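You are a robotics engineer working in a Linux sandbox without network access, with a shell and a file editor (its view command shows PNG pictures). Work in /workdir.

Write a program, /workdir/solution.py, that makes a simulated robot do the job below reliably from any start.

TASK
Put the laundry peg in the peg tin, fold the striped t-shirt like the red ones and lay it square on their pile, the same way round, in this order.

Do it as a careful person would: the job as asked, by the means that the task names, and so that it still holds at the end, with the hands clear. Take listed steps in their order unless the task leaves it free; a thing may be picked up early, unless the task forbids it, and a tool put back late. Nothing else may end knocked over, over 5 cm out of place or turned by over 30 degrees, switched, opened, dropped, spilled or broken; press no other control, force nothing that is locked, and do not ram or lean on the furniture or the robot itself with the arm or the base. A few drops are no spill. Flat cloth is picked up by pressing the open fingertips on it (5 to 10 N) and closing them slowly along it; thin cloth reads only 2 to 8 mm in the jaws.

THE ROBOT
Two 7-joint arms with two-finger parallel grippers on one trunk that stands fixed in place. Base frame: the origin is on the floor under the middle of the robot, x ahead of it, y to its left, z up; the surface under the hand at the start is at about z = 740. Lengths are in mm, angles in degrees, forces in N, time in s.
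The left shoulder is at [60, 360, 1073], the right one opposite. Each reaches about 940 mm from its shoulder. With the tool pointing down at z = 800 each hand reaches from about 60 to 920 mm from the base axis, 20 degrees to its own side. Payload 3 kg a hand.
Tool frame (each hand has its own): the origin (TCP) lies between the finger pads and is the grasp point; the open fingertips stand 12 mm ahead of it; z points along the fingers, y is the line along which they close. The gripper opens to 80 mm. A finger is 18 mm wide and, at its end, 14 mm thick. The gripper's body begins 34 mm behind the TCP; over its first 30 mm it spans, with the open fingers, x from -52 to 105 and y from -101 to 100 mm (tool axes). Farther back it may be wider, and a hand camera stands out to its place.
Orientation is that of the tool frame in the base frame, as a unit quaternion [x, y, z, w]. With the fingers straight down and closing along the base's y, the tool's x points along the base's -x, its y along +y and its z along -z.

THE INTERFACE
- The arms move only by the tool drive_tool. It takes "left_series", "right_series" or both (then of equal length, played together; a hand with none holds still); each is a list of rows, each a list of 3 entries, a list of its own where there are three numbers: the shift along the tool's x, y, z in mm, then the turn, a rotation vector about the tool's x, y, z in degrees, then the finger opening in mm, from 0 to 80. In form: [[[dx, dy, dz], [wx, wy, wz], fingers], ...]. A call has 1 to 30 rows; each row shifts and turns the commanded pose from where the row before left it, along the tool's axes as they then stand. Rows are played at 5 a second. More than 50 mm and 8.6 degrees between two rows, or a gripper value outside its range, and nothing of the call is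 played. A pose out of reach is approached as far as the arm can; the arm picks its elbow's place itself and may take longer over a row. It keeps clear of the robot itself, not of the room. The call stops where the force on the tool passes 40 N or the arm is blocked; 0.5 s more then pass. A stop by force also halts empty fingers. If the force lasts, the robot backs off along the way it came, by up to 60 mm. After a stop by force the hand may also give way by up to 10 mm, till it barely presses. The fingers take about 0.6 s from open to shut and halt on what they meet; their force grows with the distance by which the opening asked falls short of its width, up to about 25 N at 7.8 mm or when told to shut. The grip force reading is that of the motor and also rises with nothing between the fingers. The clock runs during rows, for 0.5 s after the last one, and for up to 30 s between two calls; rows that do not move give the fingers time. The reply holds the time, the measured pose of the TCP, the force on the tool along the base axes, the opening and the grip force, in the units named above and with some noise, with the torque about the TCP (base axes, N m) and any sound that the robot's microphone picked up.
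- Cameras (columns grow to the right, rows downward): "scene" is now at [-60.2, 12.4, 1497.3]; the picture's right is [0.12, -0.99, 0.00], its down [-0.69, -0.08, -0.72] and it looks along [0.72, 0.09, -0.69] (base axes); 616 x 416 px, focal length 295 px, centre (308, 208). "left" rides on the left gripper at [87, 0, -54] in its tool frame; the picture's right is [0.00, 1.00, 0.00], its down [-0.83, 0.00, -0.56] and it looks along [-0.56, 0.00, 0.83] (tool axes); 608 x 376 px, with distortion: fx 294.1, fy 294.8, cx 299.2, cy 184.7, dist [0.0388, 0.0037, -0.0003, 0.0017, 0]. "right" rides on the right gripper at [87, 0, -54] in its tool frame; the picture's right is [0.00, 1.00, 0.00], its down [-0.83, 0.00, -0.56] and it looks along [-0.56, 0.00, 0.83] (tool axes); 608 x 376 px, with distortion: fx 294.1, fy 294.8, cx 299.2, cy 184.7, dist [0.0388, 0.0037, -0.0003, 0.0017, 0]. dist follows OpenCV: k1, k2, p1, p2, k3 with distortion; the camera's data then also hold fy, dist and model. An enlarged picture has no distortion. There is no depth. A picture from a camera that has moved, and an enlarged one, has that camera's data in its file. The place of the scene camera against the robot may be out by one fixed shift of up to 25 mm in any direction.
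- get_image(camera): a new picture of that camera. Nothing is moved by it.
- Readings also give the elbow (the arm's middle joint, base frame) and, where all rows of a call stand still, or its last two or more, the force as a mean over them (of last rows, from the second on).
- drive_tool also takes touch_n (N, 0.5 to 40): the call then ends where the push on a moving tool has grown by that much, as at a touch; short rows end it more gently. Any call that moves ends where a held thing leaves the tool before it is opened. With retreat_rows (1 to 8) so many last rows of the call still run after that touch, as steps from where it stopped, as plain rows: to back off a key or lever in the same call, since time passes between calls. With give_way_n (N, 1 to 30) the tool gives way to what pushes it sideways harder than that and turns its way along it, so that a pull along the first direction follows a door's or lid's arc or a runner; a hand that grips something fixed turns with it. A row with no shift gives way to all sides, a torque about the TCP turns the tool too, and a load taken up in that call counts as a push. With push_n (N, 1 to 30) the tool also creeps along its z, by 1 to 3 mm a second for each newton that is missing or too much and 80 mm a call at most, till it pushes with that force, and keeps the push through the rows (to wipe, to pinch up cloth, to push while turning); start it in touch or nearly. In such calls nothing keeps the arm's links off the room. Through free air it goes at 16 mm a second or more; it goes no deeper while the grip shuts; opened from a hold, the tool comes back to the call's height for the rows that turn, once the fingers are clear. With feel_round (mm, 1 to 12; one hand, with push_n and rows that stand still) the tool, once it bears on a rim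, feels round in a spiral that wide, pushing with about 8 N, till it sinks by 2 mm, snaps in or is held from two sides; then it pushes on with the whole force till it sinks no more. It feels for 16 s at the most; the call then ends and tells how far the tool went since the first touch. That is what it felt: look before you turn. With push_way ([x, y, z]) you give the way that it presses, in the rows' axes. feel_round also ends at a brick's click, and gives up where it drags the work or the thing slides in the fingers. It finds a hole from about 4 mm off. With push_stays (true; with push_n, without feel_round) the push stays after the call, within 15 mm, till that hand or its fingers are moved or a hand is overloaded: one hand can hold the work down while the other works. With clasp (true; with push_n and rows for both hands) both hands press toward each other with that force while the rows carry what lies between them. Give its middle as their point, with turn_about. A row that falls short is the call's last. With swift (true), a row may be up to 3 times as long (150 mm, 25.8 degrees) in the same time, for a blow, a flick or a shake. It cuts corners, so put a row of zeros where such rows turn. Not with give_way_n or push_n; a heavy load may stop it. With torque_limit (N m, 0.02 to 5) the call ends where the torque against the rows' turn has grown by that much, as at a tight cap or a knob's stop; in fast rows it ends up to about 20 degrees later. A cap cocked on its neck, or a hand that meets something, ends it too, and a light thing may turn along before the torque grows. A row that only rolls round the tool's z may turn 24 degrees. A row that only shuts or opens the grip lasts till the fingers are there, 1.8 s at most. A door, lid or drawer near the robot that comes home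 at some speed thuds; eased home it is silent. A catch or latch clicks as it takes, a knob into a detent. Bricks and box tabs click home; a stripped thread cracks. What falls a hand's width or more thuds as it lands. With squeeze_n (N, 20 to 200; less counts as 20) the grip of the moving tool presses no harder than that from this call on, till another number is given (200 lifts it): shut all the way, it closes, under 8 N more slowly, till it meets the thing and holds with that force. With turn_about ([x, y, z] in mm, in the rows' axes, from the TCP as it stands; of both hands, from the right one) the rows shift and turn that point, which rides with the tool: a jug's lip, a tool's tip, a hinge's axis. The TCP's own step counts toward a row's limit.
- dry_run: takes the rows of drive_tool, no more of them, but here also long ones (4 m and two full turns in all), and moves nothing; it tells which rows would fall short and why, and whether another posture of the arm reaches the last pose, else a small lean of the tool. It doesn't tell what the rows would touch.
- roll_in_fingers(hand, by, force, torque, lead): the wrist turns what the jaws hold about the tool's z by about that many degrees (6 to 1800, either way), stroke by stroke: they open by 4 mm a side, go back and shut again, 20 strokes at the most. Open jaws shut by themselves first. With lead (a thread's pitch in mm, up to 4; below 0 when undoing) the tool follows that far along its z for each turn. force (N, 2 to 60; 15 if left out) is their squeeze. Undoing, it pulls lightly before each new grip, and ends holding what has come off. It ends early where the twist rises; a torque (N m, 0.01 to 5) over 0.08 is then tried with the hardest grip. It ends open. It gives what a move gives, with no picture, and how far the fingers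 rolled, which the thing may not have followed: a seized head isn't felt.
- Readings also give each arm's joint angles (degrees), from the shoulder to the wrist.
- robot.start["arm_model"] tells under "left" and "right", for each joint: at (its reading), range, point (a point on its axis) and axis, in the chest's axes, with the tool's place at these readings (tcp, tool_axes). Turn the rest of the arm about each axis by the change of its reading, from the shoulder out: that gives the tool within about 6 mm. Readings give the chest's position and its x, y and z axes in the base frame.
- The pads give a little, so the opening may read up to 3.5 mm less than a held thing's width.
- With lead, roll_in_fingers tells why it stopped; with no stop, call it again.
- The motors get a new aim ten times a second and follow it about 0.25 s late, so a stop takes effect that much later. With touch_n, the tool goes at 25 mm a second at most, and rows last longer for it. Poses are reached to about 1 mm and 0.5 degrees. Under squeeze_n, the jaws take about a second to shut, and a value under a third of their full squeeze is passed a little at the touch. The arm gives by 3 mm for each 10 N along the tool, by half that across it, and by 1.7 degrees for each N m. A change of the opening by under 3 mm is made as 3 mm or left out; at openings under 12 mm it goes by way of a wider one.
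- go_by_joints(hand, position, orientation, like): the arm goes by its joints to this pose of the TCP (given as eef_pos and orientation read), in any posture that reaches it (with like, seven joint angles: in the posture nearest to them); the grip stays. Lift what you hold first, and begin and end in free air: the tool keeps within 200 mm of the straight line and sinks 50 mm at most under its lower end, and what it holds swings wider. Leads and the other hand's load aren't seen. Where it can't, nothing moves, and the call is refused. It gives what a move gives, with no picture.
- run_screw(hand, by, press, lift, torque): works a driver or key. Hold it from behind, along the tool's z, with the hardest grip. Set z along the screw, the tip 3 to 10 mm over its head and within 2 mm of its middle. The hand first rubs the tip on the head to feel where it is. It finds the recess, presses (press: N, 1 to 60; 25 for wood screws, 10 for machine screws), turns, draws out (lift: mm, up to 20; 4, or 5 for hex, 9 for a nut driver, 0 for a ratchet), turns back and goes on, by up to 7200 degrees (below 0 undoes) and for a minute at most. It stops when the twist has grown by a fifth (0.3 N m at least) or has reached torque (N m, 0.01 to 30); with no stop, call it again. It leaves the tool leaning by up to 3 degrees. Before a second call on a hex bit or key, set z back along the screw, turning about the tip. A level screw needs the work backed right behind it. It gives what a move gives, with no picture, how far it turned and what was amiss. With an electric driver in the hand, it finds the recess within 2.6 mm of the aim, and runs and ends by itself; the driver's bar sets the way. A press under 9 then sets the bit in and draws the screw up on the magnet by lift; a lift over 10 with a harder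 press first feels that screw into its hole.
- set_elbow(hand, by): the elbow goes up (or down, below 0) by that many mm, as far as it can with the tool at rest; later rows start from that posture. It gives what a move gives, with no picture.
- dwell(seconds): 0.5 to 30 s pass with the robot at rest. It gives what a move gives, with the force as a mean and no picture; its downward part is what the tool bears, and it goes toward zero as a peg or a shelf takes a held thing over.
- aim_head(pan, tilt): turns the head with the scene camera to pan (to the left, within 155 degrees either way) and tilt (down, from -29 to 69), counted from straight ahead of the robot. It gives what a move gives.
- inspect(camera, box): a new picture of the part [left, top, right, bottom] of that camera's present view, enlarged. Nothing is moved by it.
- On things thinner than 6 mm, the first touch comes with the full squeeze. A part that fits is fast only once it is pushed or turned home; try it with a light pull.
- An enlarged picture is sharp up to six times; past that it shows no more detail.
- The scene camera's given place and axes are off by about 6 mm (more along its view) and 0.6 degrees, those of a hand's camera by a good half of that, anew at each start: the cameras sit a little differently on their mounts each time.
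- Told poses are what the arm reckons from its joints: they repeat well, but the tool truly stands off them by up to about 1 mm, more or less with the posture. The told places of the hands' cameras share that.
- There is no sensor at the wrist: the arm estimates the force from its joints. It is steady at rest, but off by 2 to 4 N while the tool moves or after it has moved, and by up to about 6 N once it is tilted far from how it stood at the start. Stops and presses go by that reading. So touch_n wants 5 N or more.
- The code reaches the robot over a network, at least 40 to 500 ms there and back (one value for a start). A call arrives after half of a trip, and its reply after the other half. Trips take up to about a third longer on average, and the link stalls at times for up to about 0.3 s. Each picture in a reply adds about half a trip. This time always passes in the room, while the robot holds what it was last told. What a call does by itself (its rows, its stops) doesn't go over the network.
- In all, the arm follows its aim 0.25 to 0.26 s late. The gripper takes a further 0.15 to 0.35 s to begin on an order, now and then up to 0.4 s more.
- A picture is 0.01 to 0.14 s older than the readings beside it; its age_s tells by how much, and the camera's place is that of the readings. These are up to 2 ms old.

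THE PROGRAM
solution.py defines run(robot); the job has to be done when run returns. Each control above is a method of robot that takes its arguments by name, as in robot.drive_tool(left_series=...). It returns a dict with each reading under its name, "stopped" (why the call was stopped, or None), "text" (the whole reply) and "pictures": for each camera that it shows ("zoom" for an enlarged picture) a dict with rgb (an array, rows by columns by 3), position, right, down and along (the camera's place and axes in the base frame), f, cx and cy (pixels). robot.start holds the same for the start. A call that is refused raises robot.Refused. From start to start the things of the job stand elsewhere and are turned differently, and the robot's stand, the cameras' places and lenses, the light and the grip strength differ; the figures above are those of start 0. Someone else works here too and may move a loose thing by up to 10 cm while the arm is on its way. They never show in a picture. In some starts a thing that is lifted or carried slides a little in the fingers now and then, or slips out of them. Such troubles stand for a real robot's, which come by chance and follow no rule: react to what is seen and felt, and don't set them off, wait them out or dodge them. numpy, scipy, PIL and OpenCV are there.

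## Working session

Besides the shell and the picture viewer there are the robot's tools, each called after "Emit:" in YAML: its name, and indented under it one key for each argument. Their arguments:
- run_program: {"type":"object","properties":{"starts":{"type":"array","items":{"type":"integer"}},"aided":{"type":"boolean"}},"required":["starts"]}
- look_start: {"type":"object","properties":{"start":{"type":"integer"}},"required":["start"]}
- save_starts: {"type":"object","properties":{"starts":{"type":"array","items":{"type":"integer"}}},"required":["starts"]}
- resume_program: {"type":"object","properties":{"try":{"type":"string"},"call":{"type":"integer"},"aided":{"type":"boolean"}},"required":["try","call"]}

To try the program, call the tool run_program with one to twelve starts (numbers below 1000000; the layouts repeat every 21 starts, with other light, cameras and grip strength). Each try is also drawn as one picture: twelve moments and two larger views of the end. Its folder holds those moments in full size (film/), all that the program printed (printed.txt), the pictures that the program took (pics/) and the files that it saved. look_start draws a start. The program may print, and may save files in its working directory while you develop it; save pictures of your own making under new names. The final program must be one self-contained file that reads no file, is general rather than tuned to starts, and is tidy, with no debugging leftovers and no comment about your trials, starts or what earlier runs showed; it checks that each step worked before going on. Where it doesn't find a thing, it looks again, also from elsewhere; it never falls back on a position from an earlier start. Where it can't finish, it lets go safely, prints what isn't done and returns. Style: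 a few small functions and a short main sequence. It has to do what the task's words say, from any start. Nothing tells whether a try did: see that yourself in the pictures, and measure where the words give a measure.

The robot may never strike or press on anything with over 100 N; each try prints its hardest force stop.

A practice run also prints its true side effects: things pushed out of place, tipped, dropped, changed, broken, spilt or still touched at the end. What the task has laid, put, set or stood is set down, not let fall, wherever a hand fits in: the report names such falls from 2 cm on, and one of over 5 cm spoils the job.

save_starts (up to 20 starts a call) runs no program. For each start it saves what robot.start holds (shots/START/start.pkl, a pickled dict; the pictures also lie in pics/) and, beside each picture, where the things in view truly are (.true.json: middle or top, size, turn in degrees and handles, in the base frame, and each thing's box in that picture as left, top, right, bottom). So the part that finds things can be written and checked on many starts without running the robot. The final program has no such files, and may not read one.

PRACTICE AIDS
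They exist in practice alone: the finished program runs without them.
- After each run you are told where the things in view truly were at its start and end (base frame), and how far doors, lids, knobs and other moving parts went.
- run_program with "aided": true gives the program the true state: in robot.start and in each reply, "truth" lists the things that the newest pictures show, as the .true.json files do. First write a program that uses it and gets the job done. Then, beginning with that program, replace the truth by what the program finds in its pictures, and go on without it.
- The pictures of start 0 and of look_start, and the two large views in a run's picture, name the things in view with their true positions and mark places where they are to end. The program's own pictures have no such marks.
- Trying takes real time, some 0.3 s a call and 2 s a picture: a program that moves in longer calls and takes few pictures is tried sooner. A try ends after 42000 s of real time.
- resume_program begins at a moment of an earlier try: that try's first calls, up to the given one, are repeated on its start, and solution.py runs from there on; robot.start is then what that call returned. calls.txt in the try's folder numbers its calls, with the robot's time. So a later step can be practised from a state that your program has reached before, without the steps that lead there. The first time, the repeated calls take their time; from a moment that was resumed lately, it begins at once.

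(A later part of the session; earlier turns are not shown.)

```bash
cd /workdir; cat src/d_job.py
```

```text
# ---------------------------------------------------------------- the table

class Table:
    """Where things are: the near edge, the tin, the pile and the free stretch between them."""

    def __init__(self, arms):
        park(arms)
        view = survey(arms)
        self.tin, self.pile = find_box(view, view.blue, 125, 85), find_box(view, view.red, *FOLDED)
        if self.tin is None or self.pile is None:
            raise Trouble('the tin or the pile is not in view')
        self.edge = find_edge(view) + 35
        self.middle = self.free_middle()
        self.edge = find_edge(look_down(arms, self))

    def free_middle(self, wish=0.0):
        """The y nearest to the one wished for that leaves room for the shirt on both sides."""
        lean = np.radians(self.pile.angle)
        low = self.pile.centre[1] + 115 * abs(np.sin(lean)) + 95 * abs(np.cos(lean)) + 225
        high = self.tin.centre[1] - 45 - 228
        return float(np.clip(wish, low, high)) if low < high else (low + high) / 2

    @property
    def near_hand(self):
        return 'left' if self.middle > 0 else 'right'


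def park(arms):
    aims = {hand: in_air(hand, [380, 520 * SIDE[hand], 1100], 0, 80) for hand in SIDE}
    arms.travel(aims)
    for hand, aim in aims.items():
        arms.unwind(hand, aim)


def aside(table, hand, opening=80):
    return in_air(hand, [470, np.clip(table.middle + 450 * SIDE[hand], -520, 520), 1020], -45 * SIDE[hand], opening)


def survey(arms):
    picture = arms.scene([[x, y, TABLE] for x in (470, 1050) for y in (-760, 620)])
    return View(picture, (440, -800), (1080, 620), TABLE + 15, 2.5)


def look_at(arms, hand, spot, height, level, yaw=0.0, half=(220, 240), others=None):
    arms.travel({hand: looking_at(hand, spot, height, yaw), **(others or {})})
    return View(arms.picture(hand), np.subtract(spot, half), np.add(spot, half), level, 2.0 if height > 260 else 1.5)


def look_down(arms, table, height=530, level=TABLE + 5):
    """The whole free stretch from above."""
    hand = table.near_hand
    return look_at(arms, hand, (table.edge + 0.32 * height, table.middle), height, level, half=(0.6 * height, 400),
                   others={OTHER[hand]: aside(table, OTHER[hand])})


def rise(arms, hands, by=110):
    """Let go and take the hands straight up."""
    arms.move({hand: [raised(arms.now(hand), 0, min(80, arms.width(hand) + 28)), raised(arms.now(hand), by)]
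               for hand in hands})


def let_go(arms, table):
    """Bring whatever is still held down on the free stretch, and open."""
    held = arms.holding()
    free = [hand for hand in SIDE if hand not in held]
    if free:
        rise(arms, free, 60)
        arms.travel({hand: aside(table, hand) for hand in free})
    if held:
        apart = 110 * (len(held) - 1)
        spots = {hand: [table.edge + 140, table.middle + apart * SIDE[hand]] for hand in held}
        heights = (max(900, arms.now(held[0]).place[2]), TABLE + 60)
        arms.move({hand: [in_air(hand, spots[hand] + [z], -60 * SIDE[hand]) for z in heights] for hand in held})
        rise(arms, held)


# ---------------------------------------------------------------- the peg

def along(hand, box):
    """The yaw at which the fingers close across the box's length."""
    out = outward(hand, box.centre)
    return out + wrap(box.angle - out, 180)


def seek_peg(arms, table):
    park(arms)
    peg = find_peg(survey(arms)) or find_peg(look_down(arms, table))
    return peg


def pick_peg(arms, table, hand, peg):
    for height in (290, 170):
        view = look_at(arms, hand, peg.centre, height, TABLE + 12, along(hand, peg),
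                       others={OTHER[hand]: aside(table, OTHER[hand])})
        peg = find_peg(view)
        if peg is None:
            raise Trouble('the peg is not where it was')
    grasp = in_air(hand, np.append(peg.centre, TABLE + TIPS + 4), along(hand, peg), most=18)
    arms.move({hand: raised(grasp, 28, 46)})
    arms.move({hand: grasp}, touch_n=8)
    arms.carry({hand: [raised(arms.now(hand), 0, 0), raised(grasp, 30)]})


def set_peg_down(arms, hand, spot, floor, yaw):
    aim = in_air(hand, np.append(spot, floor + TIPS + 4), yaw, most=9)
    arms.carry({hand: raised(aim, 40)})
    arms.carry({hand: aim}, touch_n=6)
    arms.move({hand: [raised(arms.now(hand), 0, arms.width(hand) + 14), raised(aim, 100)]})


def peg_in_tin(arms, table):
    view = look_at(arms, 'left', table.tin.centre, 220, TABLE + 14, along('left', table.tin))
    tin = find_box(view, view.blue, 125, 85)
    if tin is None:
        return False
    table.tin = tin
    inside = morph(view.hull(view.blue | (np.hypot(view.x - tin.centre[0], view.y - tin.centre[1]) < 45)),
                   cv2.MORPH_ERODE, view.size(12))
    return morph(inside & ~view.blue, cv2.MORPH_OPEN, view.size(6)).sum() * view.res ** 2 > 450


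def bring_peg_to_tin(arms, table):
    hand = 'left'
    arms.carry({hand: raised(arms.now(hand), 90)})
    for height in (130, 60):
        yaw = along(hand, table.tin)
        arms.carry({hand: in_air(hand, np.append(table.tin.centre - 0.4 * height * way(yaw), TABLE + 50 + height), yaw)},
                   rest=1)
        view = View(arms.picture(hand), table.tin.centre - 220, table.tin.centre + 220, TABLE + 33, 1.5)
        table.tin = find_box(view, view.blue, 125, 85) or table.tin
    set_peg_down(arms, hand, table.tin.centre, TABLE + 4, along(hand, table.tin))


def put_peg_in_tin(arms, table):
    for _ in range(7):
        try:
            peg = seek_peg(arms, table)
            if peg is None:
                if peg_in_tin(arms, table):
                    return
                move_shirt_off(arms, table)
            elif np.linalg.norm(peg.centre - shoulder('left')[:2]) < 775:
                pick_peg(arms, table, 'left', peg)
                bring_peg_to_tin(arms, table)
                if peg_in_tin(arms, table):
                    return
            else:
                pick_peg(arms, table, 'right', peg)
                spot = np.array([table.edge + 48, min(table.middle - 60, -40)])
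                arms.carry({'right': [raised(arms.now('right'), 60), in_air('right', np.append(spot, 850), -60)]})
                set_peg_down(arms, 'right', spot, TABLE, -60)
        except Trouble as trouble:
            print('peg:', trouble)
            let_go(arms, table)
    raise Trouble('the peg is not in the tin')


def move_shirt_off(arms, table):
    """Draw the shirt aside, to see what lies under it."""
    hand, spot = pinch_corner(arms, table)
    away = [table.edge + 110, spot[1] + (150 if spot[1] < table.middle + 60 else -200)]
    arms.carry({hand: [in_air(hand, place, 0) for place in (np.append(spot, 900), away + [900], away + [800])]})
    rise(arms, [hand])


# ---------------------------------------------------------------- opening the shirt

def facing(hand):
    """The yaw at which two hands hold a sheet between them, their cameras outward."""
    return -90.0 * SIDE[hand]


def pinch_corner(arms, table):
    """Take the shirt by the corner that sticks out at its near left."""
    view = look_down(arms, table)
    tip = farthest_tip(view.points(view.shirt()), way(120), 36)
    hand = 'right' if np.linalg.norm(tip - shoulder('right')[:2]) < 805 else 'left'
    on_pile = np.linalg.norm(tip - table.pile.centre) < 190
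    arms.travel({OTHER[hand]: aside(table, OTHER[hand])})
    arms.pinch({hand: on_table(hand, tip, 30 if hand == 'right' else -60)}, 36, height=65 if on_pile else 20)
    return hand, tip


def take_far_corner(arms, table, keeper):
    """Let the shirt hang from one hand, draw it out on the table, and pinch the trailing corner with the other."""
    hand, side, x = OTHER[keeper], SIDE[keeper], table.edge + 135
    places = [np.append(arms.now(keeper).place[:2], max(arms.now(keeper).place[2], TABLE + 145)),
              [x, table.middle - 60 * side, 1300]]
    arms.carry({keeper: [in_air(keeper, place, facing(keeper)) for place in places], hand: aside(table, hand)}, step=70)
    places = [[x, table.middle - 150 * side, 1270], [x, table.middle + 270 * side, 885]]
    arms.carry({keeper: [in_air(keeper, place, facing(keeper)) for place in places]})
    view = look_at(arms, hand, (x, table.middle - 50 * side), 340, TABLE + 5, facing(hand), half=(200, 290))
    tip = farthest_tip(view.points(view.shirt()), [0, -side], 30)
    arms.pinch({hand: on_table(hand, tip, facing(hand))}, 32)


def sheet(table, x, height, span):
    return {hand: in_air(hand, [x, table.middle + SIDE[hand] * span / 2, TABLE + height], facing(hand)) for hand in SIDE}


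def span_of(arms):
    return np.linalg.norm(arms.now('left').place - arms.now('right').place)


def hang_taut(arms, table):
    """Lift the shirt with both hands, draw it taut and see how it hangs."""
    x, height = table.edge + 150, 475
    aims = sheet(table, x, height, max(span_of(arms) - 5, 270))
    arms.carry({hand: [raised(arms.now(hand), 70), aim] for hand, aim in aims.items()})
    arms.carry(sheet(table, x, height, 560), step=10, touch_n=5)
    span = span_of(arms)
    low, high = (TABLE, table.middle - span / 2 - 100), (TABLE + height - 20, table.middle + span / 2 + 100)
    picture = arms.scene([[x, y, z] for z in (low[0], high[0] + 60) for y in (low[1], high[1])])
    return Hang(View(picture, low, high, x, 2.5, upright=True), arms.now('left').place, span)


GRIPS = {'hem': np.array([137.0, 18.0]), 'sleeve': np.array([177.0, 343.0])}      # where one side is held
OUTWARD = {'hem': np.array([0.7, -0.7]), 'sleeve': np.array([0.57, 0.82])}
JAW = 28.0                                                                        # the opening for taking an edge


def nearest_grip(own):
    """Which part of the shirt this (u, v) is nearest to, on which side, and how near."""
    side = np.sign(own[0]) or 1.0
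    gaps = {part: np.linalg.norm(own * [side, 1] - grip) for part, grip in GRIPS.items()}
    part = min(gaps, key=gaps.get)
    return part, side, gaps[part]


def sleeve_hand(hang):
    """The hand that has the sleeve, if the shirt hangs by a sleeve and the hem corner on the same side."""
    parts, sides, gaps = zip(*map(nearest_grip, hang.ends))
    if parts[0] != parts[1] and sides[0] == sides[1] and max(gaps) < 80:
        return 'left' if parts[0] == 'sleeve' else 'right'
    return None


def next_grip(hang):
    """The hand that keeps its hold, and the free-hanging (s, d) for the other, with the way out of the cloth there."""
    options = []
    ring = 20 * way(np.arange(0, 360, 45)).T
    for keeper, at in (('left', 0), ('right', hang.span)):
        kept, kept_side, gap = nearest_grip(hang.grips[keeper])
        for part, side in ((part, side) for part in GRIPS for side in (1, -1)):
            place, beyond = (hang.place((GRIPS[part] + mm * OUTWARD[part]) * [side, 1]) for mm in (16, 36))
            if place[1] > 130 and abs(place[0] - at) > 130 and hang.layers(place + ring).max() < 2:
                cost = (gap if kept == 'hem' else 30 + 3 * gap) + 150 * (part == kept or side != kept_side)
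                options.append((cost, keeper, place, beyond - place))
    return min(options, key=lambda option: option[0])[1:] if options else None


def regrip(arms, table, hang, keeper, place, out):
    """Lay the hanging part on the table, trailing toward the robot, and move one hand to this place on it."""
    hand, span = OTHER[keeper], hang.span - 25
    x = min(table.edge + max(hang.depth, place[1] + 30), *(farthest_x(h, table.middle + SIDE[h] * span / 2, 860) for h in SIDE))
    start, end = sheet(table, x - hang.depth - 25, hang.depth + 25, span), sheet(table, x, 85, span)
    arms.carry({h: [start[h], end[h]] for h in SIDE})
    rise(arms, [hand], 60)
    expected = np.array([x + 45 - place[1], table.middle + span * (0.5 - place[0] / hang.span)])
    view = look_at(arms, hand, (table.edge + 110, expected[1]), 340, TABLE + 5, facing(hand), half=(190, 260))
    spot = farthest_tip(view.points(view.shirt()), -out[::-1], 34, expected)
    spot[0] = max(spot[0], table.edge + 22)
    arms.pinch({hand: on_table(hand, spot, heading(arms.now(keeper).place[:2] - spot))}, 32)


def change_grip(arms, table, hang):
    """Move one hand to a better place on the shirt, or just let it go if none is in sight."""
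    choice = next_grip(hang) if hang.misfit < MISFIT else None
    if choice:
        regrip(arms, table, hang, *choice)
    else:
        keeper = min(SIDE, key=lambda hand: nearest_grip(hang.grips[hand])[2] if hang.misfit < MISFIT else arms.width(hand))
        arms.move({OTHER[keeper]: raised(arms.now(OTHER[keeper]), 0, 40)}, rest=2)


MISFIT = 0.43                      # a picture that is explained worse than this isn't trusted


def hold_one_side(arms, table):
    """Take the shirt up and change grips till it hangs by one side. Returns how it hangs and the number of changes."""
    for changes in range(22):
        held = arms.holding()
        try:
            if not held:
                pinch_corner(arms, table)
            elif len(held) == 1:
                take_far_corner(arms, table, held[0])
            else:
                hang = hang_taut(arms, table)
                if hang.misfit < MISFIT and sleeve_hand(hang):
                    return hang, changes
                change_grip(arms, table, hang)
        except Slip:
            free_empty_hands(arms)
    raise Trouble('the shirt does not open')


def free_empty_hands(arms):
    empty = [hand for hand in SIDE if not arms.holds(hand)]
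    if empty:
        rise(arms, empty, 70)


# ---------------------------------------------------------------- folding

HALF_WIDTH = FOLDED[1] / 2


def fold_over(arms, creases, reaches, height, pose):
    """Carry the held edge over the crease and let go. For each hand: a point of the crease, and the way on from it."""
    def aims(ahead, up, beyond=0, lift=0, opening=None):
        places = {hand: np.append(creases[hand] + ahead * reach + beyond * unit(reach),
                                  TABLE + TIPS + height + up * np.linalg.norm(reach) + lift) for hand, reach in reaches.items()}
        return {hand: aim._replace(opening=opening) for hand, aim in pose(places, up == 0).items()}
    short = -0.8 * height
    gap = 17 + max(map(arms.width, SIDE))
    arms.carry(in_turn(aims(-0.6, 0.52), aims(0, 0.8), aims(0.55, 0.55), aims(1, 0, short, 4)), step=35)
    arms.move(in_turn(*[aims(1, 0, short, 0, gap)] * 3, aims(1, 0, short + 26), aims(1, 0, short + 34, 100)), step=35)


def in_turn(*aims):
    return {hand: [both[hand] for both in aims] for hand in aims[0]}


def fold_side(arms, lie, grips, side, edges):
    """Fold the held side over, so that the crease lies at these u by the hem and by the collar."""
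    inward, turn = -side * lie.axes[0], wrap(lie.angle - 90, 180)
    edges = {hand: np.interp(v, [0, LENGTH], edges) for hand, (_, v) in grips.items()}

    def pose(places, down):
        return {hand: Aim(place, upright(facing(hand) + turn, -14, heading(inward))) if down
                else in_air(hand, place, facing(hand) + turn, most=20) for hand, place in places.items()}
    fold_over(arms, {hand: lie.place([side * edges[hand], v]) for hand, (_, v) in grips.items()},
              {hand: (u - edges[hand]) * inward for hand, (u, _) in grips.items()}, 14, pose)


def lay_across(arms, table, hang, exact):
    """Lay the shirt down toward the robot and fold the side that is held back over it."""
    sleeve = sleeve_hand(hang)
    side, hem = SIDE[sleeve], OTHER[sleeve]
    u = {hand: GRIPS[part][0] if exact else np.clip(abs(hang.grips[hand][0]), GRIPS[part][0] - 20, CORNERS[part][0] - 20)
         for hand, part in ((hem, 'hem'), (sleeve, 'sleeve'))}
    run = np.sqrt((span_of(arms) - 14) ** 2 - (u[sleeve] - u[hem]) ** 2)
    grips = {hem: (u[hem], GRIPS['hem'][1]), sleeve: (u[sleeve], GRIPS['hem'][1] + run)}
    y = table.free_middle(30 * side - 20) - side * LENGTH / 2
    far = min(farthest_x(hand, y + side * v, 895) for hand, (_, v) in grips.items())
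    x = min(table.edge + HALF_WIDTH + 16, far - 240,
            farthest_x(sleeve, y + side * GRIPS['sleeve'][1], 828) - GRIPS['sleeve'][0] - JAW / 2)
    lie, paths = Lie((x, y), 90 * side), {}
    for hand, (u, v) in grips.items():
        end = np.append(lie.place([-lie.far * (u - 6), v]), TABLE + TIPS + 20)
        top = np.array([min(far, x + 285), end[1], TABLE + TIPS + 262 + u])
        paths[hand] = [in_air(hand, place, facing(hand)) for place in (top, top, top, (top + end) / 2, end)]
    arms.carry(paths)
    fold_side(arms, lie, grips, -lie.far, (HALF_WIDTH, HALF_WIDTH))
    return lie


def pinch_far_side(arms, lies):
    """Take the far edge by the sleeve and by the hem. Returns each hand's (u, v)."""
    sleeve = 'left' if lies['sleeve'].axes[1, 1] > 0 else 'right'
    parts, aims, shifts = {sleeve: 'sleeve', OTHER[sleeve]: 'hem'}, {}, {}
    for hand, part in parts.items():
        lie, (u, v) = lies[part], GRIPS[part]
        aims[hand] = on_table(hand, lie.place([lie.far * (u + JAW / 2), v]), facing(hand) + wrap(lie.angle - 90, 180))
        shifts[hand] = -lie.far * JAW / 2 * lie.axes[0]
    arms.pinch(aims, JAW, shifts=shifts)
    return {hand: GRIPS[part] for hand, part in parts.items()}


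def near_fold(view, mask, lie):
    """How far the folded near edge is from the centre line, by the hem and by the collar, and how crooked it is."""
    u, v = (lie.own(view.points(mask)) * [-lie.far, 1]).T
    rows = np.arange(30, 380, 20)
    edge = [u[np.abs(v - row) < 10].max(initial=0) for row in rows]
    line = np.polyfit(rows, edge, 1)
    return np.polyval(line, [0, LENGTH]), np.abs(np.polyval(line, rows) - edge).max()


def fold_sides(arms, table):
    """Turn the shirt over till it lies flat on its front, and fold both sides in. Returns the collar's heading."""
    for _ in range(9):
        hang, changes = hold_one_side(arms, table)
        exact = changes == 0 and max(nearest_grip(own)[2] for own in hang.ends) < 50
        try:
            guess = lay_across(arms, table, hang, exact)
            view = look_down(arms, table)
            mask = view.shirt()
            lies = {part: corner_lie(view.points(mask), guess, part) for part in CORNERS}
            lie, flat = fit_far_half(view, mask, lies)
            if flat < 0.22:
                continue
            near, crooked = near_fold(view, mask, lie)
            grips = pinch_far_side(arms, lies)
            if exact and hang.front and flat > 0.7 and crooked < 16 and np.abs(near - HALF_WIDTH).max() < 26:
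                fold_side(arms, lie, grips, lie.far, 2 * HALF_WIDTH - near + 0.4 * (near.mean() - HALF_WIDTH))
                return lie.angle
        except Slip:
            free_empty_hands(arms)
    raise Trouble('the shirt does not lie flat')


def outline_of(view, mask, angle):
    """The rectangle round the partly folded shirt, whose length runs about this way."""
    points = view.points(mask)
    lie = Lie((0, 0), angle + wrap(box_round(points).angle - angle, 90))
    low, high = np.percentile(lie.own(points), [0.3, 99.7], axis=0)
    return Box(lie.place((low + high) / 2), *(high - low)[::-1], lie.angle)


def pinch_right_end(arms, box, far, inset, opening):
    """Take both corners of the folded shirt's right end, this far in. Returns where each hand then is."""
    lie = Lie(box.centre, 90 + wrap(box.angle - 90, 180))
    spots = {hand: lie.place([u, inset - box.length / 2]) for hand, u in ((far, APART / 2), (OTHER[far], -APART / 2))}
    shift = opening / 2 * lie.axes[1]
    aims = side_by_side(far, {hand: np.append(spot - shift, TABLE + TIPS) for hand, spot in spots.items()})
    arms.travel({hand: raised(aim._replace(place=aim.place + [0, 130 * SIDE[hand], 0]), 130) for hand, aim in aims.items()})
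    arms.pinch(aims, opening, height=22, shifts=dict.fromkeys(SIDE, shift))
    return spots


APART = 150.0                      # how near to each other the hands can work


def fold_in_half(arms, table, angle):
    """Fold the right half of the strip onto the left one. Returns whether the collar half is then on top."""
    view = look_down(arms, table, 480, TABLE + 8)
    strip = outline_of(view, view.shirt(), angle)
    if strip.length < 385 or abs(strip.width - FOLDED[1]) > 32:
        raise Trouble('the sides are not folded neatly')
    park(arms)
    collar_on_top = way(angle)[1] < 0
    inset, opening = (44, 40) if collar_on_top else (25, 32)
    spots = pinch_right_end(arms, strip, 'right', inset, opening)
    flap = FOLDED[0] + 2 if collar_on_top else strip.length - FOLDED[0] - 2
    reach = (flap - inset) * way(90 + wrap(strip.angle - 90, 180))
    fold_over(arms, {hand: spot + reach for hand, spot in spots.items()}, dict.fromkeys(SIDE, reach), 22,
              lambda places, down: side_by_side('right', places))
    return collar_on_top


# ---------------------------------------------------------------- stacking

def look_at_pile(arms, table, pile, level):
    return look_at(arms, 'right', pile.centre, 400, level, half=(250, 270), others={'left': aside(table, 'left')})


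def find_pile(arms, table, guess):
    """The pile's top, with the heading of its collar end as the angle."""
    view = look_at_pile(arms, table, guess, TABLE + 34)
    box = find_box(view, view.footprint(view.red, 24), *FOLDED)
    if box is None:
        raise Trouble('the pile is not in view')
    u, v = Lie(box.centre, box.angle).own(np.stack([view.x, view.y], -1)).transpose(2, 0, 1)
    dark = np.maximum(0, blur(view.light, 7) - blur(view.light, 1))
    collar = [dark[(np.abs(u) < 40) & (np.abs(sign * v - 58) < 24)].mean()
              + 0.02 * np.mean(~view.red[(np.abs(u) < 30) & (np.abs(sign * v - box.length / 2 + 8) < 5)])
              for sign in (1, -1)]
    return box._replace(angle=wrap(box.angle + 180 * (collar[1] > collar[0])))


INSET, GAPE = 26.0, 42.0           # how far in from its crease the folded shirt is held, and the opening for that
OFFSET = 0.0


def pinch_edge(arms, spot, inward, floor, yaw, opening):
    """Hold one fingertip on the cloth at the spot, and sweep the edge up to it with the other."""
    shift = opening / 2 * inward
    arms.travel({'right': [in_air('right', np.append(spot, floor + 190), turn) for turn in (90, yaw)]})
    arms.pinch({'right': raised(on_table('right', spot - shift, yaw), floor - TABLE)}, opening, height=34, shifts={'right': shift})


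def set_edge_down(arms, aim, outward):
    """Open, and brush what stood up between the fingers outward."""
    def beside(mm, up, opening=None):
        return Aim(aim.place + np.append(mm * outward, up), aim.turn, opening)
    arms.move({'right': [beside(0, -2, 18 + arms.width('right'))] * 3 + [beside(20, 4), beside(34, 90)]}, step=35)


def lift_folded(arms, packet, floor, face_up):
    """Lift the folded shirt by its crease; packet.angle points from there to the open end."""
    grip = Lie(packet.centre, packet.angle).place([OFFSET if face_up else -OFFSET, INSET - packet.length / 2])
    yaw, ahead = packet.angle + (90 if face_up else -90), unit(packet.centre - grip)
    pinch_edge(arms, grip, way(packet.angle), floor, yaw, GAPE)
    arms.carry({'right': [in_air('right', np.append(grip + run * ahead, floor + up), yaw)
                          for run, up in ((10, 70), (50, 150), (80, 290))]}, step=30)
    return yaw


def lay_folded(arms, pile, length, yaw):
    """Let the open end trail on the pile's collar end, and draw the crease down to the other end."""
    grip = Lie(pile.centre, pile.angle).place([OFFSET, INSET - 6 - length / 2])
    ahead, hang = unit(pile.centre - grip), np.hypot(length - INSET, 1.8 * OFFSET)
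    most = max(run for run in range(0, 300, 5) if np.linalg.norm(grip + run * ahead - shoulder('right')[:2]) < 918)

    def aim(run, up):
        return in_air('right', np.append(grip + min(run, most) * ahead, PILE_TOP + TIPS + up), pile.angle + 90)
    halfway = np.append((arms.now('right').place[:2] + grip) / 2 + 40 * ahead, PILE_TOP + hang + 70)
    arms.carry({'right': [in_air('right', halfway, (yaw + pile.angle + 90) / 2), aim(hang + 45, hang + 40)]}, step=35, rest=4)
    peek(arms, 'right')
    arms.carry({'right': [aim(hang + 35, hang + 10), aim(hang - 10, hang - 25), aim(hang / 2, hang / 2 - 8), aim(35, 38), aim(0, 18)]},
               step=24)
    set_edge_down(arms, aim(0, 18), -way(pile.angle))


def peek(arms, hand):
    pass


def find_laid(arms, table, pile):
    view = look_at_pile(arms, table, pile, PILE_TOP + 14)
    mask = view.footprint(view.shirt(), 12)
    return outline_of(view, mask, pile.angle), Lie(pile.centre, pile.angle).own(view.points(mask))


def stray_corner(own):
    """The corner of the crease that is farther from its place on the pile: how far, where it is and where it belongs."""
    options = []
    for side in (1, -1):
        tip, goal = farthest_tip(own, [side, -0.5], 36), np.array([side * (HALF_WIDTH - 16), 16 - FOLDED[0] / 2])
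        options.append((np.linalg.norm(tip - goal), tip, goal))
    return max(options, key=lambda option: option[0])


def draw_corner(arms, pile, tip, goal):
    """Pinch a corner of the crease and draw it to the pile's corner."""
    lie = Lie(pile.centre, pile.angle)
    out = unit(np.sign(goal)) @ lie.axes
    yaw = 90 + wrap(heading(out), 180)
    pinch_edge(arms, lie.place(tip), -out, PILE_TOP, yaw, 36)
    path = [in_air('right', np.append(spot, PILE_TOP + TIPS + up), yaw) for spot, up in
            ((lie.place(tip), 34), (lie.place(goal) - 10 * out, 36), (lie.place(goal) + 6 * out, 16))]
    arms.carry({'right': path}, step=20)
    set_edge_down(arms, path[-1], out)


def overhang(packet, pile):
    """The most by which an edge of the folded shirt is off the pile's."""
    signs = np.array([(1, 1), (1, -1), (-1, 1), (-1, -1)]) / 2
    corners = Lie(packet.centre, packet.angle).place(signs * [packet.width, packet.length])
    return np.abs(Lie(pile.centre, pile.angle).own(corners) - signs * FOLDED[::-1]).max()


def lay_on_pile(arms, table, face_up):
    view = look_down(arms, table, 400, TABLE + 16)
    packet = outline_of(view, view.shirt(), 90)
    if abs(packet.length - FOLDED[0]) > 45 or abs(packet.width - FOLDED[1]) > 45:
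        raise Trouble('the shirt is not folded neatly')
    pile = table.pile = find_pile(arms, table, table.pile)
    lay_folded(arms, pile, packet.length, lift_folded(arms, packet, TABLE, face_up))
    for _ in range(3):
        packet, own = find_laid(arms, table, pile)
        overhang(packet, pile)
        off, tip, goal = stray_corner(own)
        if off < 20:
            return
        draw_corner(arms, pile, tip, goal)
    find_laid(arms, table, pile)


def fold_and_stack(arms, table):
    for _ in range(ATTEMPTS):
        try:
            return lay_on_pile(arms, table, fold_in_half(arms, table, fold_sides(arms, table)))
        except Trouble as trouble:
            print('shirt:', trouble)
            let_go(arms, table)
    raise Trouble('the shirt is not folded on the pile')


ATTEMPTS = 4


def run(robot):
    arms = Arms(robot)
    try:
        table = Table(arms)
        put_peg_in_tin(arms, table)
        table.middle = table.free_middle()
        fold_and_stack(arms, table)
    except Trouble as trouble:
        print('Not done:', trouble)
    park(arms)
```

```bash
cd /workdir; sed -n '/# -* stacking/,$p' src_F/d_job.py; echo ------; cat dev/e10.py
```

```text
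# ---------------------------------------------------------------- stacking

def look_at_pile(arms, table, pile, level):
    return look_at(arms, 'right', pile.centre, 400, level, half=(250, 270), others={'left': aside(table, 'left')})


def find_pile(arms, table, guess):
    """The pile's top, with the heading of its collar end as the angle."""
    view = look_at_pile(arms, table, guess, TABLE + 34)
    box = find_box(view, view.footprint(view.red, 24), *FOLDED)
    if box is None:
        raise Trouble('the pile is not in view')
    u, v = Lie(box.centre, box.angle).own(np.stack([view.x, view.y], -1)).transpose(2, 0, 1)
    dark = np.maximum(0, blur(view.light, 7) - blur(view.light, 1))
    collar = [dark[(np.abs(u) < 40) & (np.abs(sign * v - 58) < 24)].mean()
              + 0.02 * np.mean(~view.red[(np.abs(u) < 30) & (np.abs(sign * v - box.length / 2 + 8) < 5)])
              for sign in (1, -1)]
    return box._replace(angle=wrap(box.angle + 180 * (collar[1] > collar[0])))


def slide_pile(arms, pile, to, top=PILE_TOP, force=10, step=14):
    """Press the open fingertips on the pile and draw it over the table."""
    hand, yaw = 'right', wrap(pile.angle, 180)
    start = on_table(hand, pile.centre, yaw)
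    end = on_table(hand, to.centre, yaw + wrap(to.angle - pile.angle))
    arms.travel({hand: [raised(start, top - TABLE + z, 80) for z in (100, 30, 6)]})
    arms.move({hand: [arms.now(hand)] * 5}, push_n=force)
    arms.move({hand: raised(end, arms.now(hand).place[2] - end.place[2])}, step=step, push_n=force)
    rise(arms, [hand])


def push_pile(arms, pile, side, distance, turn):
    """Push the pile along an arc, both fingertips at its foot; side is the heading of the push against the pile's."""
    def aim(share, back, up=0):
        centre = pile.centre + share * distance * way(pile.angle + side + share * turn / 2)
        toward = pile.angle + side + share * turn
        spot = centre - (FOLDED[int(side != 0)] / 2 + 14 + back) * way(toward)
        return Aim(np.append(spot, TABLE + 20 + up), upright(toward + 180, 40, toward), 80)
    above = Aim(aim(0, 30, 150).place, upright(90), 80)
    arms.travel({'right': [above, aim(0, 25, 120), aim(0, 25, 25)]})
    arms.move({'right': [aim(0, 20)] + [aim(share, 0) for share in np.linspace(0, 1, 4)]}, step=PUSH_STEP)
    arms.travel({'right': [aim(1, 30), aim(1, 35, 120), above._replace(place=aim(1, 35, 150).place)]})
    return pile._replace(centre=pile.centre + distance * way(pile.angle + side + turn / 2), angle=pile.angle + turn)


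PUSH_STEP = 20


def push_pile_to(arms, pile, to):
    """One push from its side and one from its near end, which share the turn."""
    turn, share = wrap(to.angle - pile.angle), 0.5
    for _ in range(6):
        ways = way(pile.angle + np.array([share * turn / 2 - 90, (1 + share) * turn / 2]))
        across, ahead = np.linalg.solve(ways, to.centre - pile.centre)
        share = abs(across) / (abs(across) + max(ahead, 0) + 1)
    if across > 12:
        pile = push_pile(arms, pile, -90, across, share * turn)
    if ahead > 12:
        push_pile(arms, pile, 0, ahead, (1 - share) * turn)


def carry_to_pile(arms, packet, pile, collar_on_top):
    """Lift the folded shirt by its crease, turn its collar half the pile's way and draw it down onto the pile."""
    far, inset = 'right' if collar_on_top else 'left', 26
    spots = pinch_right_end(arms, packet, far, inset, 36)
    start, axis = (spots['left'] + spots['right']) / 2, heading(spots[far] - spots[OTHER[far]])
    end, across = pile.centre + (inset - 6 - packet.length / 2) * way(pile.angle), pile.angle + 90 * SIDE[far]
    hang = packet.length - inset

    def aims(middle, axis, z, opening=None):
        places = {hand: np.append(middle + half * way(axis), z + TIPS)
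                  for hand, half in ((far, APART / 2), (OTHER[far], -APART / 2))}
        return {hand: aim._replace(opening=opening) for hand, aim in side_by_side(far, places).items()}

    def over(run, up, opening=None):
        return aims(end + run * way(pile.angle), across, PILE_TOP + up, opening)
    top, turn = end + (hang + 25) * way(pile.angle), wrap(across - axis)
    arms.carry(in_turn(aims(start + [0, 30], axis, TABLE + 100), aims(start + [0, 20], axis + 0.25 * turn, TABLE + 195),
                       aims(0.75 * start + 0.25 * top, axis + 0.55 * turn, PILE_TOP + hang + 25),
                       over(hang + 25, hang + 22)), step=30, rest=4)
    peek(arms, far)
    arms.carry(in_turn(over(hang - 8, hang - 25), over(hang / 2, hang / 2 - 12), over(35, 32), over(0, 14)), step=28)
    gap = 18 + max(map(arms.width, SIDE))
    arms.move(in_turn(*[over(0, 12, gap)] * 3, over(-26, 12), over(-36, 100)), step=35)


def peek(arms, hand):
    pass


def lay_on_pile(arms, table, collar_on_top):
    view = look_down(arms, table, 400, TABLE + 16)
    packet = outline_of(view, view.shirt(), 90)
    if abs(packet.length - FOLDED[0]) > 35 or abs(packet.width - FOLDED[1]) > 35:
        raise Trouble('the shirt is not folded neatly')
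    home = find_pile(arms, table, table.pile)
    near = Box(np.array([min(table.edge + 122, 645), min(-240, packet.centre[1] - packet.length / 2 - 160)]), *FOLDED, 15)
    slide_pile(arms, home, near)
    pile = find_pile(arms, table, near)
    carry_to_pile(arms, packet, pile, collar_on_top)
    laid = find_laid(arms, table, pile)
    return_pile(arms, pile, home)
    find_laid(arms, table, home)


def return_pile(arms, pile, home):
    push_pile_to(arms, pile, home)


def find_laid(arms, table, pile):
    view = look_at_pile(arms, table, pile, PILE_TOP + 14)
    return outline_of(view, view.footprint(view.shirt(), 12), pile.angle)


def fold_and_stack(arms, table):
    for _ in range(ATTEMPTS):
        try:
            return lay_on_pile(arms, table, fold_in_half(arms, table, fold_sides(arms, table)))
        except Trouble as trouble:
            print('shirt:', trouble)
            let_go(arms, table)
    raise Trouble('the shirt is not folded on the pile')


ATTEMPTS = 4


def run(robot):
    arms = Arms(robot)
    try:
        table = Table(arms)
        put_peg_in_tin(arms, table)
        table.middle = table.free_middle()
        fold_and_stack(arms, table)
    except Trouble as trouble:
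        print('Not done:', trouble)
    park(arms)
------
import os
LIMIT = 200
RESHUT = False
_N = int(os.getcwd().split('start')[-1].split('_')[0]) if 'start' in os.getcwd() else 0

def reds():
    return [(np.round(t['centre'][:2]).astype(int).tolist(), int(wrap(t['yaw'] + 90, 180))) for t in _S['truth'] if 'red' in t['name']]
def cloth():
    return [(t['centre'], t['neck'], t['own_corners']) for t in _S['truth'] if 'striped' in t['name']]

def slide_pile(arms, pile, to, top=PILE_TOP, force=14, step=14):
    hand, yaw = 'right', wrap(pile.angle, 180)
    start = on_table(hand, pile.centre, yaw)
    end = on_table(hand, to.centre, yaw + wrap(to.angle - pile.angle))
    arms.travel({hand: [raised(start, top - TABLE + z, 80) for z in (100, 30, 4)]})
    for _ in range(4):
        arms.move({hand: [arms.now(hand)] * 5}, push_n=force)
        if arms.readings[hand + '_contact_force'][2] > 0.5 * force:
            break
    arms.move({hand: raised(end, arms.now(hand).place[2] - end.place[2])}, step=step, push_n=force)
    rise(arms, [hand])

def push_pile(arms, pile, side, distance, turn, up0):
    def aim(share, back, up=0):
        centre = pile.centre + share * distance * way(pile.angle + side + share * turn / 2)
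        toward = pile.angle + side + share * turn
        spot = centre - (FOLDED[int(side != 0)] / 2 + 9 + back) * way(toward)
        return Aim(np.append(spot, TABLE + TIPS + up0 + up), upright(toward), 80)
    arms.travel({'right': [aim(0, 25, 120), aim(0, 25, 25)]})
    arms.move({'right': [aim(0, 20)] + [aim(share, 0) for share in np.linspace(0, 1, 4)]}, step=16)
    arms.travel({'right': [aim(1, 20), aim(1, 25, 120)]})
    return pile._replace(centre=pile.centre + distance * way(pile.angle + side + turn / 2), angle=pile.angle + turn)

def push_pile_to(arms, pile, to, up0):
    turn, share = wrap(to.angle - pile.angle), 0.5
    for _ in range(6):
        ways = way(pile.angle + np.array([share * turn / 2 - 90, (1 + share) * turn / 2]))
        across, ahead = np.linalg.solve(ways, to.centre - pile.centre)
        share = abs(across) / (abs(across) + max(ahead, 0) + 1)
    if across > 12:
        pile = push_pile(arms, pile, -90, across, share * turn, up0)
    if ahead > 12:
        push_pile(arms, pile, 0, ahead, (1 - share) * turn, up0)

def dev_run(robot):
    arms = Arms(robot)
    table = Table(arms)
    home = find_pile(arms, table, table.pile)
    print('home', np.round(np.hstack(home)), reds())
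    near = Box(np.array([636.0, -240.0]), *FOLDED, 10)
    if _N in (0, 1, 9, 10, 14, 15, 16):
        force = {0: 12, 1: 16, 9: 22, 10: 12, 14: 16, 15: 22, 16: 28}[_N]
        hand, tip = pinch_corner(arms, table)
        if hand == 'left':
            arms.carry({hand: [in_air(hand, p, -60) for p in (np.append(tip, 900), [620, 0, 900], [600, -20, 790])]})
            rise(arms, [hand])
            hand, tip = pinch_corner(arms, table)
        arms.carry({hand: [in_air(hand, p, 30) for p in (np.append(tip, 900), [680, -50, 1300], np.append(home.centre + [20, 50], 1300))]}, step=70)
        arms.carry({hand: [in_air(hand, np.append(home.centre + d, z), 30) for d, z in (([20, 50], 1290), ([-40, -50], 1130), ([40, 40], 990), ([-60, -30], 840))]})
        rise(arms, [hand])
        look_at_pile(arms, table, home, PILE_TOP)
        print('covered', reds(), cloth())
        slide_pile(arms, home, near, PILE_TOP + 25, force)
        look_at_pile(arms, table, near, PILE_TOP)
        print(force, 'near', near.centre - home.centre, reds(), cloth())
        slide_pile(arms, near, home, PILE_TOP + 25, force)
        look_at_pile(arms, table, home, PILE_TOP)
        print(force, 'back', reds(), cloth())
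    else:
        for force, up0 in ((16, 14), (22, 8)):
            slide_pile(arms, find_pile(arms, table, home), near, force=force)
            pile = find_pile(arms, table, near)
            print(force, 'near', np.round(np.hstack(pile)), reds())
            push_pile_to(arms, pile, home, up0)
            find_pile(arms, table, home)
            print('  back', up0, reds())
    park(arms)
```

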